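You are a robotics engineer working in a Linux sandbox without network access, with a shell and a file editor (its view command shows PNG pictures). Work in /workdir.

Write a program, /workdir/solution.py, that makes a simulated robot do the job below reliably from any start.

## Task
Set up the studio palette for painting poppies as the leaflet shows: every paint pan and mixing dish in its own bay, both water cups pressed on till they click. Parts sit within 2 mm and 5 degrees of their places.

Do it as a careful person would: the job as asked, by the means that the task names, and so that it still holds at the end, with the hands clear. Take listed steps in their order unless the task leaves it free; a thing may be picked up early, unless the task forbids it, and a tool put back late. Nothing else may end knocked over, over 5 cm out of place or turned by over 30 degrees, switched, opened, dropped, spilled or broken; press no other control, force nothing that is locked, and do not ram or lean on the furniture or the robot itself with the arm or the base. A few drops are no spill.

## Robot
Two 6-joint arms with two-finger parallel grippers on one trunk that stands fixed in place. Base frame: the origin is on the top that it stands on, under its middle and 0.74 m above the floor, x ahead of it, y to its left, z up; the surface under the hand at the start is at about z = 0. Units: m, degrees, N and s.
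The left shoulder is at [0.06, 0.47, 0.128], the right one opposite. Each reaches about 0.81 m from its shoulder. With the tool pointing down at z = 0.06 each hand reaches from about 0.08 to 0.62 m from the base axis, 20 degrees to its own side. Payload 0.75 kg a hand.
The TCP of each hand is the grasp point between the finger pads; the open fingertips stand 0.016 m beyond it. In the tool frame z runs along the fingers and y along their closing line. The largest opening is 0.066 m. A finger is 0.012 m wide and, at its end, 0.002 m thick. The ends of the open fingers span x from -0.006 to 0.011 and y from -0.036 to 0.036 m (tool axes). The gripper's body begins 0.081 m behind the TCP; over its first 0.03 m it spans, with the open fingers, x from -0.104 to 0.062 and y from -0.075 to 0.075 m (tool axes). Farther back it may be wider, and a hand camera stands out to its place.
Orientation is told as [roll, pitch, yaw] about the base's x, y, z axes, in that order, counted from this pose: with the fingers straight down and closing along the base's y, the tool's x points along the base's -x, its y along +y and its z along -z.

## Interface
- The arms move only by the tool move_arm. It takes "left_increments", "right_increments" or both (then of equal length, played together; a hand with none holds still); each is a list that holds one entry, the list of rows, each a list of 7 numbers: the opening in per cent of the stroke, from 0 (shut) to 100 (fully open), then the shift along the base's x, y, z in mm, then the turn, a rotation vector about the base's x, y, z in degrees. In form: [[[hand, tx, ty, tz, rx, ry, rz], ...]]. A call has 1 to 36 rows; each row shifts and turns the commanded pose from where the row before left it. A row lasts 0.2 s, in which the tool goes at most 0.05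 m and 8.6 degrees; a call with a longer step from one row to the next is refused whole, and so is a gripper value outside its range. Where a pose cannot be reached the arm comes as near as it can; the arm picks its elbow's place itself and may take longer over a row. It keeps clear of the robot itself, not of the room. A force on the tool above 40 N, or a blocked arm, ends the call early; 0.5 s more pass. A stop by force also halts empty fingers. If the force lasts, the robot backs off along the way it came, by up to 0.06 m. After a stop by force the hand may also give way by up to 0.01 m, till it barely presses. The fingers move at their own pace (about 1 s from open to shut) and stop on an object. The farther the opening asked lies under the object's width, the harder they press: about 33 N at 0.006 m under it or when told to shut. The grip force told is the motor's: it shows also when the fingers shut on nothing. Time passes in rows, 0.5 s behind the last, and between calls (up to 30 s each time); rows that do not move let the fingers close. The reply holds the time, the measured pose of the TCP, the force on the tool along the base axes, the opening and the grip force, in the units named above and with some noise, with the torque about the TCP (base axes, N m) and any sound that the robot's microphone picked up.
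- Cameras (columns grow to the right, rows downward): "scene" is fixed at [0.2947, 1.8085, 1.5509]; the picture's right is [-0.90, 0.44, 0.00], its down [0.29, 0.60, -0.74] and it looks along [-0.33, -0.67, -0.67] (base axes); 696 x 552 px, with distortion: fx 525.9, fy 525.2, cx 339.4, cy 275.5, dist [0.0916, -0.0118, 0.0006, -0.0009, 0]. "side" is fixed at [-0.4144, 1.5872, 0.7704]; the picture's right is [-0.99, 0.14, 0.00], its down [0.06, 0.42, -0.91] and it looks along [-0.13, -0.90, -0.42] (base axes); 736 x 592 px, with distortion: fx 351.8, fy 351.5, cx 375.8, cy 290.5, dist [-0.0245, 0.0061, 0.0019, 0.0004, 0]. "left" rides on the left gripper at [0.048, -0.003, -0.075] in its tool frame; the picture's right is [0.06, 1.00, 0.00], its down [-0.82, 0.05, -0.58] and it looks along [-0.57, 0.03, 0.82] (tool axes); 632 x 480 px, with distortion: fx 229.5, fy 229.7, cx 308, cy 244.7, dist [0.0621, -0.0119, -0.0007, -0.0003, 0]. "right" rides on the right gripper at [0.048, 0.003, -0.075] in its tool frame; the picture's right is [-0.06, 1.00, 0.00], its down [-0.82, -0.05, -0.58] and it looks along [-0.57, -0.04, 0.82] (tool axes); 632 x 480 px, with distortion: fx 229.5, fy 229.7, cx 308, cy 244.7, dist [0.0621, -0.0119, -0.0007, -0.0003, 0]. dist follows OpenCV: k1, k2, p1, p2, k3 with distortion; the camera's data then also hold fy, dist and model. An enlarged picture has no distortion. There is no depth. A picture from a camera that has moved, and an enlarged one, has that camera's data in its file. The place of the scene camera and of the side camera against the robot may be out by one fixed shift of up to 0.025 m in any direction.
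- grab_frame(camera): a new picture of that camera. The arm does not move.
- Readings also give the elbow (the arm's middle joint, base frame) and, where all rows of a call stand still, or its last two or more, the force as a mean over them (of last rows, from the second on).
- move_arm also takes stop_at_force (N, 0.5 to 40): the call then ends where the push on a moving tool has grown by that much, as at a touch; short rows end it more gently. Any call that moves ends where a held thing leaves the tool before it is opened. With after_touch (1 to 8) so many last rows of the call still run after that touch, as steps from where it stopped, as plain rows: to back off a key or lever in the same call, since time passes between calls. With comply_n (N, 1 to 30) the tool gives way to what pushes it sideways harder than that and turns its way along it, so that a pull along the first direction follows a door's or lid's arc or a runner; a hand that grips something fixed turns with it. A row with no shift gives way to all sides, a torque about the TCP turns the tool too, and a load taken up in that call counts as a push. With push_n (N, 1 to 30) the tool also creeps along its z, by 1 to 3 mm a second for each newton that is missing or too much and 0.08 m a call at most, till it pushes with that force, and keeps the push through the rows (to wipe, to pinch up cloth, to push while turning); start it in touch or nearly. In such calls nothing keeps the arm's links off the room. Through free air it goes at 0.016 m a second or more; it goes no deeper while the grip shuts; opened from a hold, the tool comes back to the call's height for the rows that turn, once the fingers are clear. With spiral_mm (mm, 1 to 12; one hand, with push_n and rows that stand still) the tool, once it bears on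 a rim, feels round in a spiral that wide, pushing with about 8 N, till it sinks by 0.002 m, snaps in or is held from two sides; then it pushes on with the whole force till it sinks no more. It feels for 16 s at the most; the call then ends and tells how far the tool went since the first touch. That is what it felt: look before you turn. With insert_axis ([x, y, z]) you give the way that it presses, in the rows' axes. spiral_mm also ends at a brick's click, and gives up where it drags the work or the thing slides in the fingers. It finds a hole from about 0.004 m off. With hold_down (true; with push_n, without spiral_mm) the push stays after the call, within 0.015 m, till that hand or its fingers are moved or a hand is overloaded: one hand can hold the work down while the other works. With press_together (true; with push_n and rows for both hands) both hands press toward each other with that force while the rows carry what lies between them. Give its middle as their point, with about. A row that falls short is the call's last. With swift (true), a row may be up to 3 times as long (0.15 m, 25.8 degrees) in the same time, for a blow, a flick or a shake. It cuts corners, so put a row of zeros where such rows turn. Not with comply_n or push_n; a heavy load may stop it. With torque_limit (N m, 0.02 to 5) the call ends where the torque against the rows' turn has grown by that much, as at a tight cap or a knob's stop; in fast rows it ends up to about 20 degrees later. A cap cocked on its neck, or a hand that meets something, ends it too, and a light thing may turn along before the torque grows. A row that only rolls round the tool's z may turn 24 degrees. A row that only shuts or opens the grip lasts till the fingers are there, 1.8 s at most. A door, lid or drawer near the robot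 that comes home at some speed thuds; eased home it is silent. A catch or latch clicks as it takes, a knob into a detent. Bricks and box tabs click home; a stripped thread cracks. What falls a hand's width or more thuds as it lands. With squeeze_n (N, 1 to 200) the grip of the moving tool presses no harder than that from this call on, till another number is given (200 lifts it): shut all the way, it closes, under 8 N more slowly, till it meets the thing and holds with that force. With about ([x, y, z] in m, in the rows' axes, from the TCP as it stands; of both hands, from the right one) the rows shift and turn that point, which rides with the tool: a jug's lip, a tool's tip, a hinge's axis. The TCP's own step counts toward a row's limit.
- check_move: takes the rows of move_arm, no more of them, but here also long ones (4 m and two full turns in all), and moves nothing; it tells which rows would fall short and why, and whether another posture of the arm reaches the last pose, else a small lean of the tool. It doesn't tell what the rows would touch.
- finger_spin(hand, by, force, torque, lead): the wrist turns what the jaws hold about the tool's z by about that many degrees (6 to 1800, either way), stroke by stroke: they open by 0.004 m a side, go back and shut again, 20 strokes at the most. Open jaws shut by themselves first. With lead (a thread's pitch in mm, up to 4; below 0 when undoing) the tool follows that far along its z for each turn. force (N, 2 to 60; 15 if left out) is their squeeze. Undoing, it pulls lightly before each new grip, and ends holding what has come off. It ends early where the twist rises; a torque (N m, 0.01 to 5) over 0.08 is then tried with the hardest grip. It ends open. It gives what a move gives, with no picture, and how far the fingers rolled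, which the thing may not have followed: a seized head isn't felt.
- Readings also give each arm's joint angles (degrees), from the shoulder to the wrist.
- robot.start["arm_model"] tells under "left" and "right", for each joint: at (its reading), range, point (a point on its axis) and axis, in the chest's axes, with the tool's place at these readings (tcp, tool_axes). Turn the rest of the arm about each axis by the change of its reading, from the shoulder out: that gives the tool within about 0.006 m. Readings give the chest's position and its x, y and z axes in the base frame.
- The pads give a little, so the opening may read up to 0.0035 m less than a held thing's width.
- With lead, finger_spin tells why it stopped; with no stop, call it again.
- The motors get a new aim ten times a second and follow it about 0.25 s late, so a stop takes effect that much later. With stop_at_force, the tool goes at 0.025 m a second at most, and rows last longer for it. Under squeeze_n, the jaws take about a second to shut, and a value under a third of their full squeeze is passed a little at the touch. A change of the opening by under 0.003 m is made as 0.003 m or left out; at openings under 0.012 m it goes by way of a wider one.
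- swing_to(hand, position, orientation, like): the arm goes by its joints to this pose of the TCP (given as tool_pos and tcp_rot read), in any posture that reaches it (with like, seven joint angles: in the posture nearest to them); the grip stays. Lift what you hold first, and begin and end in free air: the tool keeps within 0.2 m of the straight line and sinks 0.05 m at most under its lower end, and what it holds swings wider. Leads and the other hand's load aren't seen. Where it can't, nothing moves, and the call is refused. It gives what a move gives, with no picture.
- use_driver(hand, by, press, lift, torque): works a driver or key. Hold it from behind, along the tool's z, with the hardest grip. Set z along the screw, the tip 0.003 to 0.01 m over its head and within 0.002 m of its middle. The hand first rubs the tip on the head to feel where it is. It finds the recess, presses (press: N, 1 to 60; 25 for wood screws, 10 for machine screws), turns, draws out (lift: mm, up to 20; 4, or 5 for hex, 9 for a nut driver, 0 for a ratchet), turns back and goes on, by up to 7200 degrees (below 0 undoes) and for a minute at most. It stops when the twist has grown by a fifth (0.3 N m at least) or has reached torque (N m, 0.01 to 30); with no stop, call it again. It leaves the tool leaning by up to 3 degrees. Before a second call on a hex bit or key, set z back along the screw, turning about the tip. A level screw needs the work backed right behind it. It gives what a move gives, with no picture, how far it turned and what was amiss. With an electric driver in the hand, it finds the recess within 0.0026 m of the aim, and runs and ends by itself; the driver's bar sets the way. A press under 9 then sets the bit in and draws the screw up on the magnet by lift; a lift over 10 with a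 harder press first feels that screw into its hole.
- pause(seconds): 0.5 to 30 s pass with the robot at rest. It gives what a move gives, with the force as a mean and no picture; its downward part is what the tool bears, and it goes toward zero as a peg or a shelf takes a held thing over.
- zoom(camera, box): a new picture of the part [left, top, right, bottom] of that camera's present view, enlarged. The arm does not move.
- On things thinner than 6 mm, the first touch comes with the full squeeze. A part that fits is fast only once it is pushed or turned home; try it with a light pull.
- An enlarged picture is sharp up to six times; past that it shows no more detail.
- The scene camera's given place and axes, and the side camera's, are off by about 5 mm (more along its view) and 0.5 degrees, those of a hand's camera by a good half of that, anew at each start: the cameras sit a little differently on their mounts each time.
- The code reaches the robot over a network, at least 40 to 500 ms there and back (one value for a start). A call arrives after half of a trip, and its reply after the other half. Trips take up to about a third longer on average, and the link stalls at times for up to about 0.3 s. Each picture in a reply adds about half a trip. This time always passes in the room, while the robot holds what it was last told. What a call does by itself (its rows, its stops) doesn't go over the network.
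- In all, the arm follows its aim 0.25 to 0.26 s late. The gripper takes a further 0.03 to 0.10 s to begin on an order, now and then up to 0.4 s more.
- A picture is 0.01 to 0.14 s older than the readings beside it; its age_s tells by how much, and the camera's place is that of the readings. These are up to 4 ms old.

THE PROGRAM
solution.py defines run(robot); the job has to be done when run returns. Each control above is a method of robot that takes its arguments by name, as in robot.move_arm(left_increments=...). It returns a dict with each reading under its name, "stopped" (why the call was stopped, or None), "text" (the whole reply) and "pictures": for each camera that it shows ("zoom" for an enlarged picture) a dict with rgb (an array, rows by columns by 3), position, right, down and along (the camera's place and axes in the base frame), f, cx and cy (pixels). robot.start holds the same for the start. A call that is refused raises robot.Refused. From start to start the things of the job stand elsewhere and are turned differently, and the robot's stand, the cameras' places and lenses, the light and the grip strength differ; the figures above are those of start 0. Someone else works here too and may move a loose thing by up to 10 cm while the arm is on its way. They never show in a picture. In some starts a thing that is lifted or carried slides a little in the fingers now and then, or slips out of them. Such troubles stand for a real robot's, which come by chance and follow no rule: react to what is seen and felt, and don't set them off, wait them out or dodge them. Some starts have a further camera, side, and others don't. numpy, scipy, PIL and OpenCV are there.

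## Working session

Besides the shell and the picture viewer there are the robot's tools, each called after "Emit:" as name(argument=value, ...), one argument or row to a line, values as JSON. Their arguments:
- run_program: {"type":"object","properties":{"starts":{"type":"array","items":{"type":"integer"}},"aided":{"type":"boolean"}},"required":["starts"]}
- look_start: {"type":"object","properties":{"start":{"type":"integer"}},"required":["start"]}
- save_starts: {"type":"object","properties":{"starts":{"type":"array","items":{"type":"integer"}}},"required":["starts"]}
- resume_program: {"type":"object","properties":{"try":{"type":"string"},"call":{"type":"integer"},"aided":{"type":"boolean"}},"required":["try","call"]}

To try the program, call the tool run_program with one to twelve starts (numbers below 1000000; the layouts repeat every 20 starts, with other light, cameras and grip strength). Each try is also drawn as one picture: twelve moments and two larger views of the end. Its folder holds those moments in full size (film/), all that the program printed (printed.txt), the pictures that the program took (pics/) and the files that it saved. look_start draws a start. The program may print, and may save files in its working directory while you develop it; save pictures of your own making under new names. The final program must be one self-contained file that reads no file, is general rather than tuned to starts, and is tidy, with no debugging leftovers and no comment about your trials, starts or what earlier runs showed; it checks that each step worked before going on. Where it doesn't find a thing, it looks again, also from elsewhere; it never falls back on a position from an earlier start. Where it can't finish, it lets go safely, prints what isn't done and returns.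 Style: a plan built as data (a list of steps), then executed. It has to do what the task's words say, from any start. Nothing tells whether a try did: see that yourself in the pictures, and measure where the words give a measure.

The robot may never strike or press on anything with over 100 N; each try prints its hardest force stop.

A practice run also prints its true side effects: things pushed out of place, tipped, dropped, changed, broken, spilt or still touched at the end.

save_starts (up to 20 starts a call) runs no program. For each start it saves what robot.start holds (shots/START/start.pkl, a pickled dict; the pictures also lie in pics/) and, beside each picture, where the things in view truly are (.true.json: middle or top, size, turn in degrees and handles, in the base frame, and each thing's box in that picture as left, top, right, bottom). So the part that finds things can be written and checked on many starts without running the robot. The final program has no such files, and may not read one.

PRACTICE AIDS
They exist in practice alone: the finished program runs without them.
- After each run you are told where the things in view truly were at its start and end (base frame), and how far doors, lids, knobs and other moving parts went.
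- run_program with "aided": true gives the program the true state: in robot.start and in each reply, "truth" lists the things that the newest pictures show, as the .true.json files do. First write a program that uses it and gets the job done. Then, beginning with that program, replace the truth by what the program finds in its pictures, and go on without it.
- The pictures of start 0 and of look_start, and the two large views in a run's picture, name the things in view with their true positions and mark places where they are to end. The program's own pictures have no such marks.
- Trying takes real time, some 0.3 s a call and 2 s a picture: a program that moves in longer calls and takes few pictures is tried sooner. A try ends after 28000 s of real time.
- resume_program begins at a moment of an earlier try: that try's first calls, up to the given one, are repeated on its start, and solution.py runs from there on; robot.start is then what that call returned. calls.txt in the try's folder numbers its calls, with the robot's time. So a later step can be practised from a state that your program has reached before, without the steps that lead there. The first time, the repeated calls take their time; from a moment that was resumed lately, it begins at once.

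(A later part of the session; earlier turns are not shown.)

```bash
cd /workdir; cat dev/p5_chart.py dev/p6_plan.py
```

```text
# ---------------------------------------------------------------- the table from above

CELL = 2 * MM
CORNER, CELLS = np.array([-0.04, -0.8]), (801, 421)
GROUND = np.dstack([np.indices(CELLS)[::-1].transpose(1, 2, 0) * CELL + CORNER, np.zeros(CELLS)])
MIDDLE = shift(*GROUND[CELLS[0] // 2, CELLS[1] // 2])
LEAFLET_SIZE, LEAFLET_LEAN = (0.195, 0.42, 0.27), 27 * DEG
TALL = 1.0


def cells_of(points):
    column, row = np.moveaxis(np.round((points[..., :2] - CORNER) / CELL).astype(int), -1, 0)
    return row.clip(0, CELLS[0] - 1), column.clip(0, CELLS[1] - 1)


def area(pose, corners, margin=0.0):
    """The cells under a level shape."""
    mask = np.zeros(CELLS, np.uint8)
    cv2.fillConvexPoly(mask, np.round((apply(pose, corners)[:, :2] - CORNER) / CELL * 16).astype(np.int32), 1, shift=4)
    return widened(mask, margin) > 0


def widened(image, margin):
    return cv2.dilate(image, cv2.getStructuringElement(cv2.MORPH_ELLIPSE, (2 * round(margin / CELL) + 1,) * 2))


def palette_area(palette, margin=0.0):
    return area(palette, np.array([[1, 1, 0], [1, -1, 0], [-1, -1, 0], [-1, 1, 0]]) * [*PALETTE_SIZE, 0] / 2, margin)


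def robot_heights():
    """The arms' feet with their plates, and the pole between them."""
    heights = np.zeros(CELLS, np.float32)
    for foot, steps in ((SHOULDER["left"], ((0.115, 0.012), (0.075, 0.2))), (SHOULDER["right"], ((0.115, 0.012), (0.075, 0.2))),
                        (np.zeros(3), ((0.06, 0.03), (0.03, TALL)))):
        for radius, height in steps:
            heights[np.linalg.norm((GROUND - foot)[..., :2], axis=2) < radius] = height
    return heights


def median(layers):
    """Over the first axis, leaving out what is not a number."""
    count, ordered = np.isfinite(layers).sum(0)[None], np.sort(layers, 0)
    return sum(np.take_along_axis(ordered, np.maximum(k, 0), 0)[0] for k in ((count - 1) // 2, count // 2)) / 2


def table_tint(views):
    """The hue that one camera gives to the bare table."""
    flats = [view.flatten(view.colour, shift(0.3, 0), (0.2, 0.45), 8 * MM) for view in views]
    return np.median(np.concatenate([hue(flat[valid]) for flat, valid in flats]), 0)


def against_table(view):
    """The picture's colours, counted from that of the bare table."""
    flat, valid = view.flatten(view.colour, shift(*view.pose[:2, 3]), (0.3, 0.3), 8 * MM)
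    colours = flat[valid] - view.tint
    bare = np.argsort(np.linalg.norm(hue(colours), axis=1))[:1 + len(colours) // 3]
    return (view.colour - view.tint - np.median(colours[bare])).astype(np.float32)


class Chart:
    """Several views laid over each other on a level plane at that height."""

    def __init__(self, views, height):
        layers = []
        for view in views:
            flat, valid = view.flatten(against_table(view), MIDDLE @ shift(z=height), MIDDLE[:2, 3] - CORNER, CELL)
            valid &= np.linalg.norm(GROUND[..., :2] - view.pose[:2, 3], axis=2) < 1.2 * view.pose[2, 3]
            layers.append(np.where(valid[..., None], flat, np.nan))
        colour = median(np.array(layers))
        self.valid = np.isfinite(colour[..., 0])
        self.colour = np.nan_to_num(colour).astype(np.float32)
        self.light = self.colour.mean(2)
        self.vivid = np.linalg.norm(hue(self.colour), axis=2)

    def mean(self, pose, size):
        """The colour of a rectangle."""
        grid = np.stack([*np.meshgrid(*(np.linspace(-s / 2, s / 2, 9) for s in size)), np.zeros((9, 9))], -1)
        return self.colour[cells_of(apply(pose, grid))].mean((0, 1))

    def find(self, image, outline, turns, keep, where):
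        border = outline.cells(CELL)
        found = matches(np.pad(image, border, "edge"), np.pad(self.valid & where, border), outline, CELL, turns, keep)
        return [(score, MIDDLE @ pose) for score, pose in found]


def spaced(found, gap, taken=()):
    """Of finds in the order of their merit, those that keep that gap from all better ones and from the taken."""
    kept = []
    for score, pose in found:
        if all(apart(pose, other) > gap for other in [*taken, *(pose for _, pose in kept)]):
            kept.append((score, pose))
    return kept


def paired(parts, poses, costs, limit):
    """Give each part the pose that suits it, at the least cost for all."""
    costs = np.minimum(np.reshape(costs, (len(parts), len(poses))), limit)
    return {parts[i]: poses[k] for i, k in zip(*linear_sum_assignment(costs)) if costs[i, k] < limit}


def find_cups(chart, cups, where, palette):
    blue = np.exp(-(np.linalg.norm(hue(chart.colour - cups[0].colour), axis=2) / 0.2) ** 2) * (chart.light < -0.4)
    blue = cv2.GaussianBlur((blue * where).astype(np.float32), (0, 0), 6)
    peaks = np.argwhere((blue == ndimage.maximum_filter(blue, 15)) & (blue > 0.4))
    poses = [shift(*GROUND[tuple(peak)]) for peak in peaks]
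    known = [cup.seat(palette) if cup.pose is None else cup.pose for cup in cups]
    return paired(cups, poses, [[apart(last, pose) ** 2 for pose in poses] for last in known], 2.0)


def find_pans(chart, pans, where, palette):
    found = chart.find(0.7 * chart.light - chart.vivid, rectangle((0.0235, 0.0335), 0, CELL, CELL),
                       np.arange(0, 180, 6) * DEG, 60, where)
    found = [(score, pose) for score, pose in spaced(found, 0.02) if score > 0.4]
    colours = [chart.mean(pose, (0.012, 0.02)) for _, pose in found]
    costs = [[colour_gap(colour, pan.colour) + 1 - score for colour, (score, _) in zip(colours, found)] for pan in pans]
    return paired(pans, [pose for _, pose in found], costs, 0.85)


def colour_gap(seen, paint):
    """How unlike a paint a colour is; the paint may shine, which makes it paler."""
    shining = np.log(np.exp(paint) + np.linspace(-0.02, 0.3, 17)[:, None])
    return np.min(np.linalg.norm(hue(seen - shining), axis=1) + 0.4 * np.abs((seen - shining).mean(1)))


def find_dishes(chart, dishes, where, palette):
    rim = rectangle((0.0746, 0.0486), 0, CELL, 4 * MM) + rectangle((0.0834, 0.0574), 0, CELL, 4 * MM, outward=-1)
    found = spaced(chart.find(chart.light, rim, np.arange(0, 180, 3) * DEG, 20, where), 0.05)
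    result = {}
    for dish in dishes:
        def cost(score, pose):
            stains = np.array([chart.mean(pose @ shift(x), (0.014, 0.02)) for x in (-0.024, 0, 0.024)])
            return 2 * np.linalg.norm(hue(stains) - dish.colour) + 0.6 - score

        choices = [(cost(score, pose @ level(0, 0, turn)), pose @ level(0, 0, turn))
                   for score, pose in found for turn in (0, math.pi)]
        least, pose = min(choices, key=lambda choice: choice[0], default=(math.inf, None))
        if least < 0.5:
            result[dish] = pose
    return result


def find_parts(chart, parts, where, palette):
    """The poses of those parts that the chart shows within where."""
    found = {}
    for kind, finder in ((Cup, find_cups), (Pan, find_pans), (Dish, find_dishes)):
        wanted = [part for part in parts if isinstance(part, kind)]
        found.update(finder(chart, wanted, where, palette) if wanted else {})
        for part, pose in found.items():
            where = where & ~area(pose, part.footprint(), 4 * MM * (kind is Cup))
    return found


def find_walls(chart):
    """Heights: tall from where the table ends, at the back and at both sides."""
    heights, other = np.zeros(CELLS, np.float32), chart.colour[..., 0] - chart.colour[..., 2] > 0.07
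    ahead = (GROUND[..., 0] > 0.2) & chart.valid
    for along, axis in ((GROUND[..., 0], 0), (GROUND[..., 1], 1), (-GROUND[..., 1], 1)):
        share = (other & ahead).sum(axis) / np.maximum(ahead.sum(axis), 50)
        lines = along.mean(axis)
        ends = lines[(share > 0.85) & (lines > 0.5)]
        heights[along > ends.min(initial=math.inf) - 6 * MM] = TALL
    return heights


def find_leaflets(chart, where):
    """Heights: the slopes of the leaflets that stand on the table."""
    paper = 0.15 * (np.clip((chart.colour[..., 0] - chart.colour[..., 2]) / 0.08, 0, 1) + np.clip(chart.light / 0.2, -1, 1))
    foot = rectangle((0.06, LEAFLET_SIZE[1]), 0, CELL, CELL, (0.03, 0), outward=-1)
    found = chart.find(paper, foot.only(foot.normals[:, 0] > -0.5), np.arange(-15, 15.1, 0.75) * DEG, 12, where)
    heights = np.zeros(CELLS, np.float32)
    for score, pose in spaced(found, LEAFLET_SIZE[1]):
        x, y, _ = np.moveaxis(apply(inverse(pose), GROUND) + [CELL, 0, 0], -1, 0)
        under = (x > 0) & (x < LEAFLET_SIZE[0]) & (np.abs(y) < LEAFLET_SIZE[1] / 2 + CELL) & (score > 0.36)
        heights[under] = np.minimum(x[under] / math.tan(LEAFLET_LEAN), LEAFLET_SIZE[2]) + MM
    return heights


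def find_clutter(views, chart, where):
    """Heights: how far up the other things reach, which is where nearly all views see the same strong colour."""
    def striking(colour):
        return (np.linalg.norm(hue(colour), axis=-1) > 0.15) | (colour.mean(-1) < -0.9)

    feet = ndimage.binary_opening(striking(chart.colour) & where, np.ones((4, 4)))
    near = (widened(feet.astype(np.uint8), 0.016) > 0) & where
    levels = np.arange(0.012, 0.25, 0.004)
    points, colours = GROUND[near][:, None] + levels[:, None] * [0, 0, 1], []
    for view in views if near.any() else []:
        pixels = view.pixels(points)
        colours.append(np.where(view.shows(pixels)[..., None], sample(against_table(view), pixels), np.nan))
    heights = np.zeros(CELLS, np.float32)
    if colours:
        colours = np.array(colours)
        usual, seen = median(colours), np.isfinite(colours[..., 0]).sum(0)
        agreed = (striking(colours) & (np.linalg.norm(hue(colours - usual), axis=-1) < 0.25)).sum(0)
        heights[near] = np.where((seen >= 4) & (agreed >= 0.85 * seen), levels + 0.006, 0).max(1)
    return np.maximum(widened(heights, CELL), feet * np.float32(0.012))


# ---------------------------------------------------------------- room to move

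JOINT_LIMITS = np.array([[-150, -60, 36, -115, 10, -165], [150, 68, 150, 115, 121, 165]]) * DEG
LONGEST_SPAN = 0.585
TILTS = (-35, -24, -12, 0, 10, 18, 24, 30, 35)
FINGER_GAP, CARRY, HOVER = 5 * MM, 0.03, 0.055
REGRIP = 3.0


class Relief:
    """The heights of all that stands on the table."""

    RINGS = np.array([0, 2, 4, 6, 10, 14, 20, 30, 44, 60]) * MM

    def __init__(self, heights):
        self.heights = heights
        self.layers = np.dstack([widened(heights, ring) for ring in self.RINGS])

    def gaps(self, points):
        """How far each point is from the nearest thing, as far as the widest ring tells."""
        above = points[:, 2:] - self.layers[cells_of(points)]
        return np.maximum(above, np.r_[0, self.RINGS[:-1]]).min(1).clip(max=self.RINGS[-1])


def block(xs, ys, zs):
    """Points on the edges and faces of a box, given in millimetres."""
    steps = [np.linspace(low, high, 2 + (high - low) // 22) for low, high in (xs, ys, zs)]
    return np.array(list(itertools.product(*steps))) * MM


HAND_BODY = np.r_[block((-19, 17), (-75, 75), (-96, -75)), block((-27, 25), (-75, 75), (-104, -102)),
                  block((38, 59), (-10, 10), (-92, -68)), block((-110, -55), (-21, 21), (-135, -86))]


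@functools.cache
def hand_shape(opening):
    """Points on the hand in its tool frame, and how much room each of them needs."""
    fingers = [(0.003 + across * min(0.005 + 0.33 * back, 0.028),
                side * (opening / 2 + outer * min(0.002 + 0.47 * back, 0.03)), 0.016 - back)
               for back in np.array([0, 4, 8, 14, 22, 32, 45, 60, 75]) * MM
               for across, side, outer in itertools.product((-1, 0, 1), (-1, 1), (0, 1))]
    points = np.r_[fingers, HAND_BODY]
    return points, np.clip(1.5 * MM + 0.07 * (0.016 - points[:, 2]), 0, 6 * MM)


def link_gap(side, q, relief):
    """The room left round the forearm and the elbow."""
    elbow, wrist, tool = skeleton(side, q)
    corner = SHOULDER[side] + rz(q[0]) @ ry(q[1]) @ [0, 0, UPPER_ARM[2]]
    shares = np.linspace(0, 1, 8)[:, None]
    points = np.r_[wrist + shares[:4] * 0.18 * tool[:3, 2], wrist + shares * (elbow - wrist), [corner]]
    return relief.gaps(points).min() - 0.034


def within_limits(q):
    return bool(np.all((q > JOINT_LIMITS[0]) & (q < JOINT_LIMITS[1])))


def strain(arm, pose, relief, opening):
    """How awkward a pose is for the arm: stretched, or close to things. Infinite where it cannot be taken."""
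    q = arm.solve(pose)
    if not within_limits(q):
        return math.inf
    points, needs = hand_shape(opening)
    crowding = needs / np.maximum(relief.gaps(apply(pose, points)), 1e-6)
    tips, body = crowding[needs < 3 * MM].max(), crowding[needs >= 3 * MM].max()
    links = 6 * MM / max(link_gap(arm.side, q + arm.errors, relief), 1e-6)
    if max(tips, body, links) > 1:
        return math.inf
    stretched, straight = max(0, (55 * DEG - q[2]) / (15 * DEG)), max(0, (30 * DEG - q[4]) / (20 * DEG))
    return stretched ** 2 + straight ** 2 + 2 * tips ** 2 + 5 * max(body, links) ** 2


def raised(arm, pose, height, pull=0.0):
    """The pose lifted by height, and drawn toward the shoulder by pull or as far as the arm's length asks."""
    wrist = apply(pose, [0, 0, -WRIST_TO_TCP]) + [0, 0, height] - SHOULDER[arm.side]
    out = math.hypot(wrist[0], wrist[1])
    pull = max(pull, out - math.sqrt(max(LONGEST_SPAN ** 2 - wrist[2] ** 2, 0.01)))
    return shift(*(-pull * wrist[:2] / out), height) @ pose


def heading(tool):
    """The way that the hand's camera looks, across the table."""
    return math.atan2(-tool[0, 1], tool[1, 1])


def arc(side, a, b):
    """Poses from a (left out) to b on which the wrist swings round the shoulder and the hand stays upright."""
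    def polar(pose):
        x, y, z = apply(pose, [0, 0, -WRIST_TO_TCP]) - SHOULDER[side]
        bearing = math.atan2(y, x)
        yaw = bearing + wrap(heading(pose) - bearing)
        return np.r_[math.hypot(x, y), bearing, z, yaw, to_vector(frame(rz(-yaw) @ pose[:3, :3] @ DOWN))[3:]]

    start, way = polar(a), polar(b) - polar(a)
    length = np.linalg.norm(way[:3] * [1, start[0] + max(way[0], 0), 1])
    count = max(1, math.ceil(length / 0.025), math.ceil(np.linalg.norm(way[3:]) / (7 * DEG)))
    poses = []
    for k in range(1, count + 1):
        out, bearing, z, yaw, *lean = start + way * k / count
        axes = rz(yaw) @ Rotation.from_rotvec(lean).as_matrix() @ DOWN
        poses.append(frame(axes, SHOULDER[side] + rz(bearing) @ [out, 0, z] + WRIST_TO_TCP * axes[:, 2]))
    return poses


def route(arm, start, end, relief, opening, load=np.empty((0, 3))):
    """The lowest way between two poses that leaves room round the arm and the points of its load."""
    points = np.r_[hand_shape(opening)[0], load]

    def room(pose):
        q = arm.solve(pose)
        if np.any(q < JOINT_LIMITS[0] - 6 * DEG) or np.any(q > JOINT_LIMITS[1] + 4 * DEG):
            return -1
        return min(relief.gaps(apply(pose, points)).min(), link_gap(arm.side, q + arm.errors, relief))

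    def stop(pose, height, pull, upright):
        pose = frame(facing(heading(pose)), pose[:3, 3]) if upright else pose
        return raised(arm, pose, max(0, height - pose[2, 3]), pull)

    ways, wanted = [], min(0.013, room(start), room(end))
    for rise, upright, pull in itertools.product((0, 0.02, 0.04, 0.07, 0.11, 0.16, 0.22), (False, True), (0, 0.06, -0.08)):
        height = min(start[2, 3], end[2, 3]) + rise
        stops = [start, stop(start, height, pull, upright), stop(end, height, pull, upright), end]
        poses = [pose for a, b in zip(stops, stops[1:]) for pose in arc(arm.side, a, b)]
        ways.append((min(map(room, poses)), poses))
        if ways[-1][0] >= max(wanted - MM, 4 * MM):
            return poses
    least, poses = max(ways, key=lambda way: way[0])
    if least < min(wanted - MM, 4 * MM):
        raise Trouble("there is no free way for the arm")
    return poses


class Grip:
    """One way for an arm to hold a part: turned against it, and tilted about the line between the fingers."""

    def __init__(self, arm, part, turn, tilt, along=0.0, roll=0.0):
        self.arm, self.tilt, self.plain = arm, tilt, along == roll == 0
        self.width = part.size[0] if turn == 90 else part.size[1]
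        self.opening = min(STROKE, self.width + 2 * FINGER_GAP)
        axes = rz(turn * DEG) @ rx(roll * DEG) @ facing(0, tilt * DEG)
        tips = rz(turn * DEG) @ [along * part.size[0], 0, part.tip + 0.005 * abs(math.sin(tilt * DEG))]
        self.tool = frame(axes, tips - axes @ [0.003, 0, 0.016])

    def effort(self, pose, relief, opening):
        """For taking the part up at that pose, or for setting it down."""
        total, tool = 0.8 * (self.tilt / 35) ** 2 + (0 if self.plain else 1), pose @ self.tool
        for height, weight in ((0, 1), (CARRY / 2, 0.1), (HOVER, 0.1)):
            if total < math.inf:
                above = raised(self.arm, tool, height) if height == HOVER else shift(z=height) @ tool
                total += weight * strain(self.arm, above, relief, opening)
        return total


def efforts(part, pose, grips, relief, gap=FINGER_GAP):
    """For each grip: the least effort at that pose, and how the part is then thought to be turned."""
    return {grip: min(((grip.effort(alike, relief, min(grip.opening, grip.width + 2 * gap)), alike)
                       for alike in part.alike(pose)), key=lambda option: option[0]) for grip in grips}


def bare_spots(part, relief):
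    """Poses on the bare table where the part could wait, first those that both arms reach well."""
    free = cv2.distanceTransform((relief.heights == 0).astype(np.uint8), cv2.DIST_L2, 5)[::5, ::5] * CELL
    points = GROUND[::5, ::5]
    reach = np.array([np.linalg.norm(points - shoulder, axis=2) for shoulder in SHOULDER.values()])
    fit = (free > part.radius + 0.016) & (points[..., 0] > 0.1) & (reach.min(0) > 0.25)
    merit = (np.minimum(free, 0.07) - reach.max(0))[fit]
    best = [(0, shift(*point)) for point in points[fit][np.argsort(-merit)[:500]]]
    return [spot @ level(0, 0, turn * DEG) for _, spot in spaced(best, 0.055)[:10] for turn in range(0, part.period, 30)]


def onward(part, seat, grips, relief, spots):
    """For each grip: the least effort left till the part is seated, and where to set it down next."""
    best = dict.fromkeys(grips, (math.inf, None))
    best.update(efforts(part, seat, [grip for grip in grips if grip.plain], relief, 3 * MM))
    stops = [efforts(part, spot, grips, relief) for spot in spots]
    for stop in 2 * stops:
        rest = REGRIP + min(stop[grip][0] + best[grip][0] for grip in grips)
        best.update({grip: (stop[grip][0] + rest, stop[grip][1]) for grip in grips
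                     if stop[grip][0] + rest < best[grip][0]})
    return best


def choose_grip(part, seat, arms, relief):
    """The grip to take the part with, and the pose that it is thought to have: straight to its seat if that is easy."""
    grips = [Grip(arm, part, *way) for arm in arms for way in itertools.product(part.turns, TILTS)]
    for attempt in ("direct", "by way of the table", "with an odd grip"):
        if attempt == "with an odd grip":
            odd = [Grip(arm, part, *way) for arm in arms
                   for way in itertools.product(part.turns, TILTS, (0, 0.22, -0.22), (0, 6, -6))]
            here = efforts(part, part.pose, [grip for grip in odd if not grip.plain], relief)
            grips += sorted(here, key=lambda grip: here[grip][0])[:12]
        here = efforts(part, part.pose, grips, relief)
        rest = onward(part, seat, grips, relief, [] if attempt == "direct" else bare_spots(part, relief))
        best = min(grips, key=lambda grip: here[grip][0] + rest[grip][0])
        if here[best][0] + rest[best][0] < REGRIP + (2 if attempt == "direct" else 6):
            break
    if here[best][0] + rest[best][0] == math.inf:
        raise Trouble(f"no hand can take the {part.name} to its place")
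    return best, here[best][1], grips
```

```bash
cd /workdir; cat dev/p7_job.py dev/p8_run.py; cat dev/hooks.py
```

```text
# ---------------------------------------------------------------- the job

PARKED = (0.33, 0.44, 0, 0)
LOOKOUTS = [(0.36, 0.15, 0, 0), (0.47, 0.2, 0, 15), (0.46, 0.4, 0, 15), (0.34, 0.44, -90, -12),
            (0.34, 0.27, -90, 0), (0.32, 0.1, -90, 0), (0.17, 0.2, 0, -5), (0.28, 0.44, 0, -12)]
STANCES = [(0.16, 0, 0.40, 0, 0), (0.12, 8, 0.36, 55, 15), (0.10, -8, 0.36, -55, -15), (0.27, 0, 0.36, -35, 10),
           (0.27, -12, 0.34, 35, -15), (0.08, 0, 0.34, 100, 0), (0.2, -20, 0.40, -90, 0)]
IN_HAND = [3 * MM, 3 * MM, 3 * MM, 3 * DEG, 3 * DEG, 3 * DEG]
RIM = PALETTE_TOP - BAY_FLOOR


def lookout(arm, x, y, yaw, tilt):
    """A pose high over the table, given for the left arm and mirrored for the right."""
    sign = np.sign(SHOULDER[arm.side][1])
    return frame(facing(sign * yaw * DEG, tilt * DEG), (x, sign * y, 0.3))


def stance(arm, palette, back, swing, height, yaw, aside):
    """A pose that shows the palette, with the wrist that far short of it, swung aside and at that height."""
    shoulder = SHOULDER[arm.side]
    way, sign = palette[:3, 3] - shoulder, np.sign(shoulder[1])
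    bearing = math.atan2(way[1], way[0])
    out = np.clip(math.hypot(way[0], way[1]) - back, 0.25, math.sqrt(0.575 ** 2 - (height - shoulder[2]) ** 2))
    wrist = shoulder + rz(bearing - sign * swing * DEG) @ [out, 0, height - shoulder[2]]
    return aimed(wrist, palette[:3, 3], bearing + sign * yaw * DEG, sign * aside * DEG, arm.camera)


def flat(pose, z=0.0):
    return level(pose[0, 3], pose[1, 3], yaw_of(pose), z)


class Hold:
    """A part in a hand: inside is the part's pose in the tool frame."""

    def __init__(self, part, grip, inside):
        self.part, self.grip, self.arm, self.inside = part, grip, grip.arm, inside
        self.first = self.seen = None

    @property
    def pose(self):
        return self.arm.pose @ self.inside

    def tool(self, pose):
        return pose @ inverse(self.inside)

    def bring(self, *poses, **options):
        self.arm.line(*map(self.tool, poses), **options)

    def off(self, pose):
        """Where the part is, counted from that pose."""
        return (inverse(pose) @ self.pose)[:3, 3]

    def look(self):
        return self.arm.look_at(self.part.top(self.pose), self.part.radius + 0.012)

    def memorise(self, lying):
        """See how the part lies between the fingers, while it still stands at that height."""
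        view = self.look()
        fit = self.part.fit(view, [flat(self.pose, lying)], LYING, [3 * MM, 2 * MM, MM, 0.5 * MM])
        if fit.share < 0.5:
            raise Trouble(f"the {self.part.name} is not seen between the fingers")
        self.first = self.inside = inverse(view.tool) @ fit.pose
        self.seen = inverse(view.tool) @ self.part.fit(view, [fit.pose], IN_HAND, [MM, 0.5 * MM]).pose

    def check(self):
        """See whether the part has slid in the fingers since."""
        view = self.look()
        start = view.tool @ self.inside @ inverse(self.first) @ self.seen
        guesses = [shift(z=-drop) @ start for drop in (0, 3 * MM, 6 * MM)]
        fit = self.part.fit(view, guesses, IN_HAND, [3 * MM, 2 * MM, MM, 0.5 * MM])
        if fit.share < 0.5:
            raise Trouble(f"the {self.part.name} is not seen between the fingers")
        self.inside = inverse(view.tool) @ fit.pose @ inverse(self.seen) @ self.first


class Job:
    def __init__(self, robot):
        self.arms = [Arm(robot, side) for side in ("right", "left")]
        self.parts, self.palette, self.fixed = leaflet_parts(), None, robot_heights()
        self.busy = self.hold = None

    # ---- moving

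    def relief(self, without=None):
        heights = np.maximum(self.fixed, palette_area(self.palette) * np.float32(PALETTE_TOP))
        for part in self.parts:
            if isinstance(part, Cup):
                heights[area(part.seat(self.palette), circle(PEG_RADIUS, 0, 8).points)] = PEG_TOP
        for part in self.parts:
            if part is not without and part.pose is not None:
                heights = np.maximum(heights, area(part.pose, part.footprint()) * np.float32(part.top(part.pose)[2]))
        return Relief(heights)

    def travel(self, arm, pose):
        """Move a hand, with what it holds, after the other one has made room."""
        if self.busy not in (None, arm):
            self.travel(self.busy, lookout(self.busy, *PARKED))
        self.busy, part, load = arm, None, np.empty((0, 3))
        if self.hold:
            part, load = self.hold.part, apply(self.hold.inside, self.hold.part.footprint())
        way = route(arm, arm.pose, pose, self.relief(part), round(max(arm.width, arm.opening), 3), load)
        arm.follow([arm.solve(step) for step in way])

    # ---- finding things

    def get_bearings(self):
        """Find the palette, and learn from several looks at it where each hand and its camera truly are."""
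        for arm in self.arms:
            arm.swing(lookout(arm, *PARKED))
        views = {arm: [] for arm in self.arms}
        palettes = [self.learn(arm, views[arm]) for arm in self.arms]
        if apart(*palettes) > 0.035 or abs(wrap(yaw_of(palettes[0]) - yaw_of(palettes[1]))) > 5 * DEG:
            raise Trouble("the arms disagree about the palette")
        self.palette = flat(between(palettes[0], palettes[1], apart(*palettes) / 1.5 + 1e-9, math.pi)[0])
        for arm, palette in zip(self.arms, palettes):
            arm.base, arm.tint = self.palette @ inverse(palette) @ arm.base, table_tint(views[arm])
        self.chart([arm.place(view) for arm in self.arms for view in views[arm]])

    def learn(self, arm, views):
        """Calibrate one arm and take its share of the looks at the table. Gives the palette's pose as it sees it."""
        palette, sights = None, []
        for place in LOOKOUTS:
            arm.sweep(lookout(arm, *place))
            views.append(arm.look())
            if palette is None:
                fit = find_palette(views[-1], self.parts, shift(0.35), (0.25, 0.38), np.arange(0, 360, 4) * DEG)
                if fit.share > 0.8 and fit.count > 250:
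                    palette, _ = arm.calibrate([(views[-1].joints, inverse(views[-1].pose) @ fit.pose)], flat(fit.pose))
        if palette is None:
            raise Trouble("the palette is not in sight")
        for place in STANCES:
            arm.sweep(stance(arm, palette, *place))
            view = arm.look()
            views.append(view)
            fit = find_palette(view, self.parts, palette, (0.05, 0.05), np.arange(-12, 13, 3) * DEG)
            if fit.share > 0.85 and fit.count > 250:
                sights.append((view.joints, inverse(view.pose) @ fit.pose))
                palette, misfits = arm.calibrate(sights, palette)
        arm.sweep(lookout(arm, *PARKED))
        if len(sights) < 5 or misfits.max() > 8:
            raise Trouble("the looks at the palette do not agree")
        for view in views:
            arm.place(view)
        return palette

    def chart(self, views):
        """Find the walls, the leaflets, the parts and whatever else stands on the table."""
        table, own = Chart(views, 0), robot_heights()
        beside = ~palette_area(self.palette, 4 * MM) & (own == 0)
        room = np.maximum.reduce([own, find_walls(table), find_leaflets(table, beside)])
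        self.fixed = room
        self.find_parts(views)
        where = beside & (widened(room, 0.01) == 0)
        for part in self.parts:
            if part.pose is not None:
                where &= ~area(part.pose, part.footprint(), 0.012)
        clutter = find_clutter(views, table, where)
        self.fixed = np.maximum(room, clutter)
        tall = GROUND[(clutter > 0.08) & (np.abs(GROUND[..., 1]) < 0.55)]
        if len(tall):
            views = views + self.look_round(tall[np.argmin(np.abs(tall[:, 1]))] + [0, 0.04, 0.05], 0.13, 0.33, 6)
            self.fixed = np.maximum(room, find_clutter(views, Chart(views, 0), where))

    def look_round(self, point, radius, height, count):
        """Pictures of a point from a ring of places above it."""
        views, relief, looks = [], self.relief(), []
        for bearing in np.arange(count) * 2 * math.pi / count:
            eye = rz(bearing) @ [radius, 0, height] + point * [1, 1, 0]
            options = [(arm, raised(arm, eyeing(eye, point, yaw * DEG, arm.camera), 0))
                       for arm in self.arms for yaw in range(0, 360, 20)]
            costs = [strain(arm, pose, relief, STROKE) + abs(arm.solve(pose)[5]) / 2
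                     + 30 * np.linalg.norm((pose @ arm.camera)[:3, 3] - eye) + (arm is not self.busy) / 2
                     for arm, pose in options]
            if min(costs) < 6:
                looks.append(options[np.argmin(costs)])
        for arm, pose in sorted(looks, key=lambda look: look[0] is not self.busy):
            arm.opening = STROKE
            self.travel(arm, pose)
            views.append(arm.look())
        return views

    def find_parts(self, views):
        """Note where these views show the parts that are not yet seated. Gives those found."""
        loose = [part for part in self.parts if not part.seated]
        found = find_parts(Chart(views, 0.016), loose, ~palette_area(self.palette, 2 * MM) & (self.fixed < 0.05)
                           & (robot_heights() == 0), self.palette)
        for part, pose in found.items():
            part.pose = pose
        return found

    def search(self, part):
        """Look for a part, first round the place where it was last known, then over the whole table."""
        if part.pose is not None and part in self.find_parts(self.look_round(part.pose[:3, 3], 0.08, 0.3, 5)):
            return
        views, part.pose = [], None
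        for arm, place in itertools.product(self.arms, LOOKOUTS):
            arm.opening = STROKE
            self.travel(arm, lookout(arm, *place))
            views.append(arm.look())
        if part not in self.find_parts(views):
            raise Trouble(f"the {part.name} is not in sight")

    def watch_palette(self, arm):
        """Measure anew where the palette is. Gives how far it has moved."""
        view = arm.look()
        for part in self.parts:
            pose = self.hold.pose if self.hold and part is self.hold.part else part.pose
            if pose is not None:
                view.hide(part.corners(pose))
        outline = palette_outline(self.parts)
        fit = track(view, view.light, outline, self.palette, LYING, [4 * MM, 3 * MM, 2 * MM, MM, 0.6 * MM])
        if fit.share < 0.6 or fit.count < 30:
            raise Trouble("the palette is not where it was")
        moved, self.palette = apart(self.palette, fit.pose), flat(fit.pose)
        for part in self.parts:
            if part.seated:
                part.pose = part.seat(self.palette)
        return moved

    # ---- handling a part

    def seat(self, part):
        """Bring a part to its place on the palette, by way of the table where one grip cannot do it."""
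        for _ in range(4):
            if part.pose is None:
                self.search(part)
            grips = self.take(part)
            if self.deliver(grips):
                return self.inspect(part)
        raise Trouble(f"the {part.name} keeps coming back to the table")

    def take(self, part):
        """Pick the part up. Gives the grips that its way was planned with."""
        relief = self.relief(part)
        grip, pose, grips = choose_grip(part, part.seat(self.palette), self.arms, relief)
        arm = grip.arm
        arm.opening = grip.opening
        self.travel(arm, raised(arm, pose @ grip.tool, HOVER))
        view = arm.look_at(part.top(pose), part.radius + 0.025)
        fit = part.find(view, pose)
        if fit.share < 0.6:
            raise Trouble(f"the {part.name} is not where it was")
        part.pose = pose = flat(fit.pose, pose[2, 3])
        tool = pose @ grip.tool
        arm.line(shift(z=part.size[2] - part.tip + 0.01) @ tool, rest=1)
        arm.line(tool, step=0.007, touching=True)
        if np.linalg.norm((arm.pose - tool)[:3, 3]) > 3 * MM:
            raise Trouble(f"the fingers did not get down beside the {part.name}")
        arm.fingers(0, squeeze_n=part.squeeze)
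        if not -4.5 * MM < arm.width - grip.width < 2 * MM:
            raise Trouble(f"the fingers did not close on the {part.name}")
        self.hold = Hold(part, grip, inverse(arm.pose) @ pose)
        self.hold.memorise(pose[2, 3])
        arm.line(shift(z=CARRY) @ tool, step=0.01, rest=1)
        return grips

    def deliver(self, grips):
        """Carry the held part to its seat, or else to a bare spot nearer to it. Tells whether it was the seat."""
        hold = self.hold
        part, arm, relief = hold.part, hold.arm, self.relief(hold.part)
        effort, pose = onward(part, part.seat(self.palette), [hold.grip], relief, [])[hold.grip]
        if effort > REGRIP:
            effort, pose = onward(part, part.seat(self.palette), grips, relief, bare_spots(part, relief))[hold.grip]
        if effort == math.inf:
            raise Trouble(f"there is no place to take the {part.name} to")
        self.travel(arm, hold.tool(shift(z=CARRY) @ pose))
        hold.check()
        seating = pose[2, 3] > 0
        if seating:
            relative = inverse(self.palette) @ pose
            self.watch_palette(arm)
            pose = self.palette @ relative
            (self.press_on if isinstance(part, Cup) else self.ease_in)(hold, pose)
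        else:
            self.set_down(hold, pose)
        self.release()
        return seating

    def set_down(self, hold, pose):
        hold.bring(shift(z=8 * MM) @ pose, rest=1)
        hold.bring(pose, step=0.003, touching=True)
        if hold.off(pose)[2] > 3.5 * MM:
            raise Trouble(f"something lies under the {hold.part.name}")

    def ease_in(self, hold, seat):
        """Dip one corner into the bay, slide it against the bay's corner, and let the rest of the part follow."""
        size, relief = hold.part.size, self.relief(hold.part)

        def at(corner, ahead, height, dip=3.5 * MM):
            lean = ry(corner[0] * dip / size[0]) @ rx(-corner[1] * dip / size[1])
            return seat @ frame(lean, (*(ahead * np.array(corner)), height))

        corners = sorted(itertools.product((1, -1), (1, -1)), key=lambda corner: strain(
            hold.arm, hold.tool(at(corner, -MM, RIM)), relief, hold.grip.width))
        for corner in corners[:3]:
            hold.bring(at(corner, -2.5 * MM, RIM + 8 * MM), step=0.008)
            for ahead in (1.5 * MM, 3.5 * MM):
                hold.bring(at(corner, -2.5 * MM, RIM + 1.5 * MM), at(corner, ahead, RIM + 1.5 * MM),
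                           at(corner, ahead, 3 * MM), step=0.002, touching=True)
                if hold.off(seat)[2] < RIM - 1.3 * MM:
                    ahead = np.clip(hold.off(seat)[:2] * corner - 0.3 * MM, -2 * MM, 2 * MM)
                    hold.bring(at(corner, ahead, -0.5 * MM, 0), step=0.008, touching=True)
                    if hold.off(seat)[2] < 1.5 * MM:
                        return
        raise Trouble(f"the {hold.part.name} does not go into its bay")

    def press_on(self, hold, seat):
        """Lower a cup over its peg, and press harder and harder till it clicks."""
        for aside in ((0, 0), (1.5, 0), (-1.5, 0), (0, 1.5), (0, -1.5), (1.5, 1.5), (-1.5, -1.5), (1.5, -1.5), (-1.5, 1.5)):
            aim = seat @ shift(*np.multiply(aside, MM))
            for height in (15 * MM, 12 * MM, 9.5 * MM):
                hold.bring(shift(z=height) @ aim, step=0.006)
            hold.arm.sounds.clear()
            hold.bring(aim, step=0.003, touching=True)
            if hold.off(seat)[2] < 3.5 * MM:
                break
        else:
            raise Trouble(f"the {hold.part.name} does not find its peg")
        arm, joints = hold.arm, hold.arm.joints
        for load in (10, 15, 20, 25, 30, 35):
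            if "snap" not in arm.sounds:
                arm.follow([joints], rest=3, touching=True, load=load)
        clicked = "snap" in arm.sounds
        arm.follow([arm.joints], touching=True)
        if not clicked:
            raise Trouble(f"the {hold.part.name} does not click")

    def release(self):
        """Open the fingers a little and draw them up and away."""
        hold, arm = self.hold, self.hold.arm
        hold.part.pose, self.hold = flat(hold.pose, hold.part.floor * (hold.pose[2, 3] > 4 * MM)), None
        arm.fingers(hold.grip.width + 6 * MM)
        arm.line(shift(z=CARRY) @ arm.pose, raised(arm, arm.pose, HOVER), step=0.012)

    def inspect(self, part):
        """See that the part lies in its place."""
        arm = self.busy
        part.seated = True
        self.watch_palette(arm)
        seat = part.seat(self.palette)
        fit = part.find(arm.look_at(part.top(seat), part.radius + 0.02), seat)
        if fit.share < 0.6 or apart(fit.pose, seat) > 1.6 * MM:
            part.seated = False
            raise Trouble(f"the {part.name} does not lie in its place")


def run(robot):
    job = Job(robot)
    job.get_bearings()
    for part in job.parts:
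        job.seat(part)
    job.travel(job.busy, lookout(job.busy, *PARKED))

# ---- development only
import pickle, time, traceback, builtins
LOG = []; TRACE = []
np.set_printoptions(suppress=True, linewidth=200)
def fmt(x):
    if isinstance(x, (np.ndarray, list, tuple)) and len(x) and isinstance(x[0], (float, np.floating)): return '[' + ' '.join(f'{v:.1f}' for v in x) + ']'
    return f'{x:.2f}' if isinstance(x, (float, np.floating)) else str(x)
def trace(*a): TRACE.append(f'{S.get("robot").n if S.get("robot") else 0:4d} ' + ' '.join(map(fmt, a)))
def note(*a): trace(*a); print(TRACE[-1])
def mmdeg(M): return to_vector(M) / ([MM] * 3 + [DEG] * 3)
S = {}
class Logged:
    def __init__(s, robot):
        s._r = robot; s.start = robot.start; s.Refused = robot.Refused; s.truth = {}; s.n = 0; s.pics = 0; S['robot'] = s
        for t in robot.start.get('truth') or []: s.truth[t['name']] = t
    def __getattr__(s, name):
        def call(**k):
            r = getattr(s._r, name)(**k); s.n += 1; s.pics += len(r.get('pictures') or {}); s.last = r
            LOG.append(dict(n=s.n, name=name, k=k, r={a: b for a, b in r.items() if a not in ('pictures', 'text')}))
            if r.get('stopped'): note('STOPPED', r['stopped'], r['text'][:300].replace('\n', ' | '))
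            if r.get('heard'): trace('heard', r['heard'])
            return r
        return call
def wrapm(cls, name, after):
    f = getattr(cls, name)
    def g(self, *a, **k):
        r = f(self, *a, **k); after(self, r, *a, **k); return r
    setattr(cls, name, g)
def wrapf(name, after):
    f = globals()[name]
    def g(*a, **k):
        r = f(*a, **k); after(r, *a, **k); return r
    globals()[name] = g
def _look(arm, v, box=None):
    r = S['robot'].last; p = dict(list(r['pictures'].values())[0]); ok, j = cv2.imencode('.png', p['rgb']); p['rgb'] = j.tobytes(); job = S['job']
    v.n = S['robot'].n; st = traceback.extract_stack(limit=7)
    LOG.append(dict(name='view', n=v.n, pic=p, zoom=box is not None, side=arm.side, pose=v.pose, tool=v.tool, joints=v.joints, tint=arm.tint, by=[f.name for f in st], truth=r.get('truth'),
                    palette=job.palette, parts=[(q.pose, q.seated) for q in job.parts], hold=job.hold and (job.hold.part.name, job.hold.inside), cal=(arm.base, arm.errors, arm.mount, arm.camera)))
wrapm(Arm, 'look', _look)
def _fit(part, f, view, guesses, slack, reaches):
    trace('   fit', part.name, f.count, f.share, mmdeg(inverse(guesses[0]) @ f.pose)); LOG.append(dict(name='fit', n=getattr(view, 'n', 0), part=part.name, pose=f.pose, share=f.share, guesses=guesses, slack=slack))
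wrapm(Part, 'fit', _fit)
def _bring(h, r, *poses, **k):
    trace('   bring', (inverse(poses[-1]) @ h.pose)[:3, 3] / MM, mmdeg(inverse(poses[-1]) @ h.pose)[3:], 'z', h.pose[2, 3] / MM - h.part.floor / MM, 'F', np.array(h.arm.reply[h.arm.side + '_force']))
wrapm(Hold, 'bring', _bring)
wrapm(Hold, 'memorise', lambda h, r, z: trace('  held', mmdeg(h.grip.tool @ h.inside), 'w', h.arm.width / MM))
wrapm(Hold, 'check', lambda h, r: trace('  slid', mmdeg(inverse(h.first) @ h.inside), 'w', h.arm.width / MM))
def _follow(a, r, path, rest=2, touching=False, load=0.0):
    e = a.pose[:3, 3] - a.tool(path[-1])[:3, 3]
    if load: trace('   load', load, e / MM, 'F', np.array(a.reply[a.side + '_force']), 'w', a.width / MM)
    elif not touching and np.linalg.norm(e) > 4 * MM: trace('   MISS', a.side, e / MM, (a.joints - path[-1]) / DEG)
wrapm(Arm, 'follow', _follow)
wrapm(Arm, 'calibrate', lambda a, r, sights, pal: len(sights) > 4 and trace('cal', a.side, len(sights), r[1], a.errors / DEG, mmdeg(r[0])))
wrapf('choose_grip', lambda r, part, *a: trace('grip', part.name, r[0].arm.side, r[0].tilt, r[0].width / MM, r[0].plain, mmdeg(r[1])))
_track = track
def track(view, image, outline, pose, slack, reaches):
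    f = _track(view, image, outline, pose, slack, reaches)
    if traceback.extract_stack(limit=2)[0].name in ('watch_palette',): trace('   palette', f.count, f.share, mmdeg(inverse(pose) @ f.pose))
    return f
def _parts(job, found, views):
    T = S['robot'].start.get('truth'); trace('found', len(found), 'of', sum(not p.seated for p in job.parts), 'in', len(views), [p.name for p in job.parts if not p.seated and p not in found])
wrapm(Job, 'find_parts', _parts)
wrapm(Job, 'chart', lambda job, r, views: LOG.append(dict(name='fixed', fixed=job.fixed.astype(np.float16), palette=job.palette, parts=[q.pose for q in job.parts])))
_init = Job.__init__
def __init(self, robot): S['job'] = self; _init(self, robot)
Job.__init__ = __init
_trouble = Trouble.__init__
def __trouble(self, text): _trouble(self, text); note('TROUBLE', text)
Trouble.__init__ = __trouble
_run = run
def run(robot):
    robot = Logged(robot); t0 = time.time()
    try: _run(robot)
    except Exception: note(traceback.format_exc()[-900:])
    finally:
        note('END seated', sum(p.seated for p in S['job'].parts), 'pics', robot.pics, 't', robot.last.get('t'), 'real', time.time() - t0)
        pickle.dump(LOG, open('log.pkl', 'wb')); open('trace.txt', 'w').write('\n'.join(TRACE) + '\n')
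```

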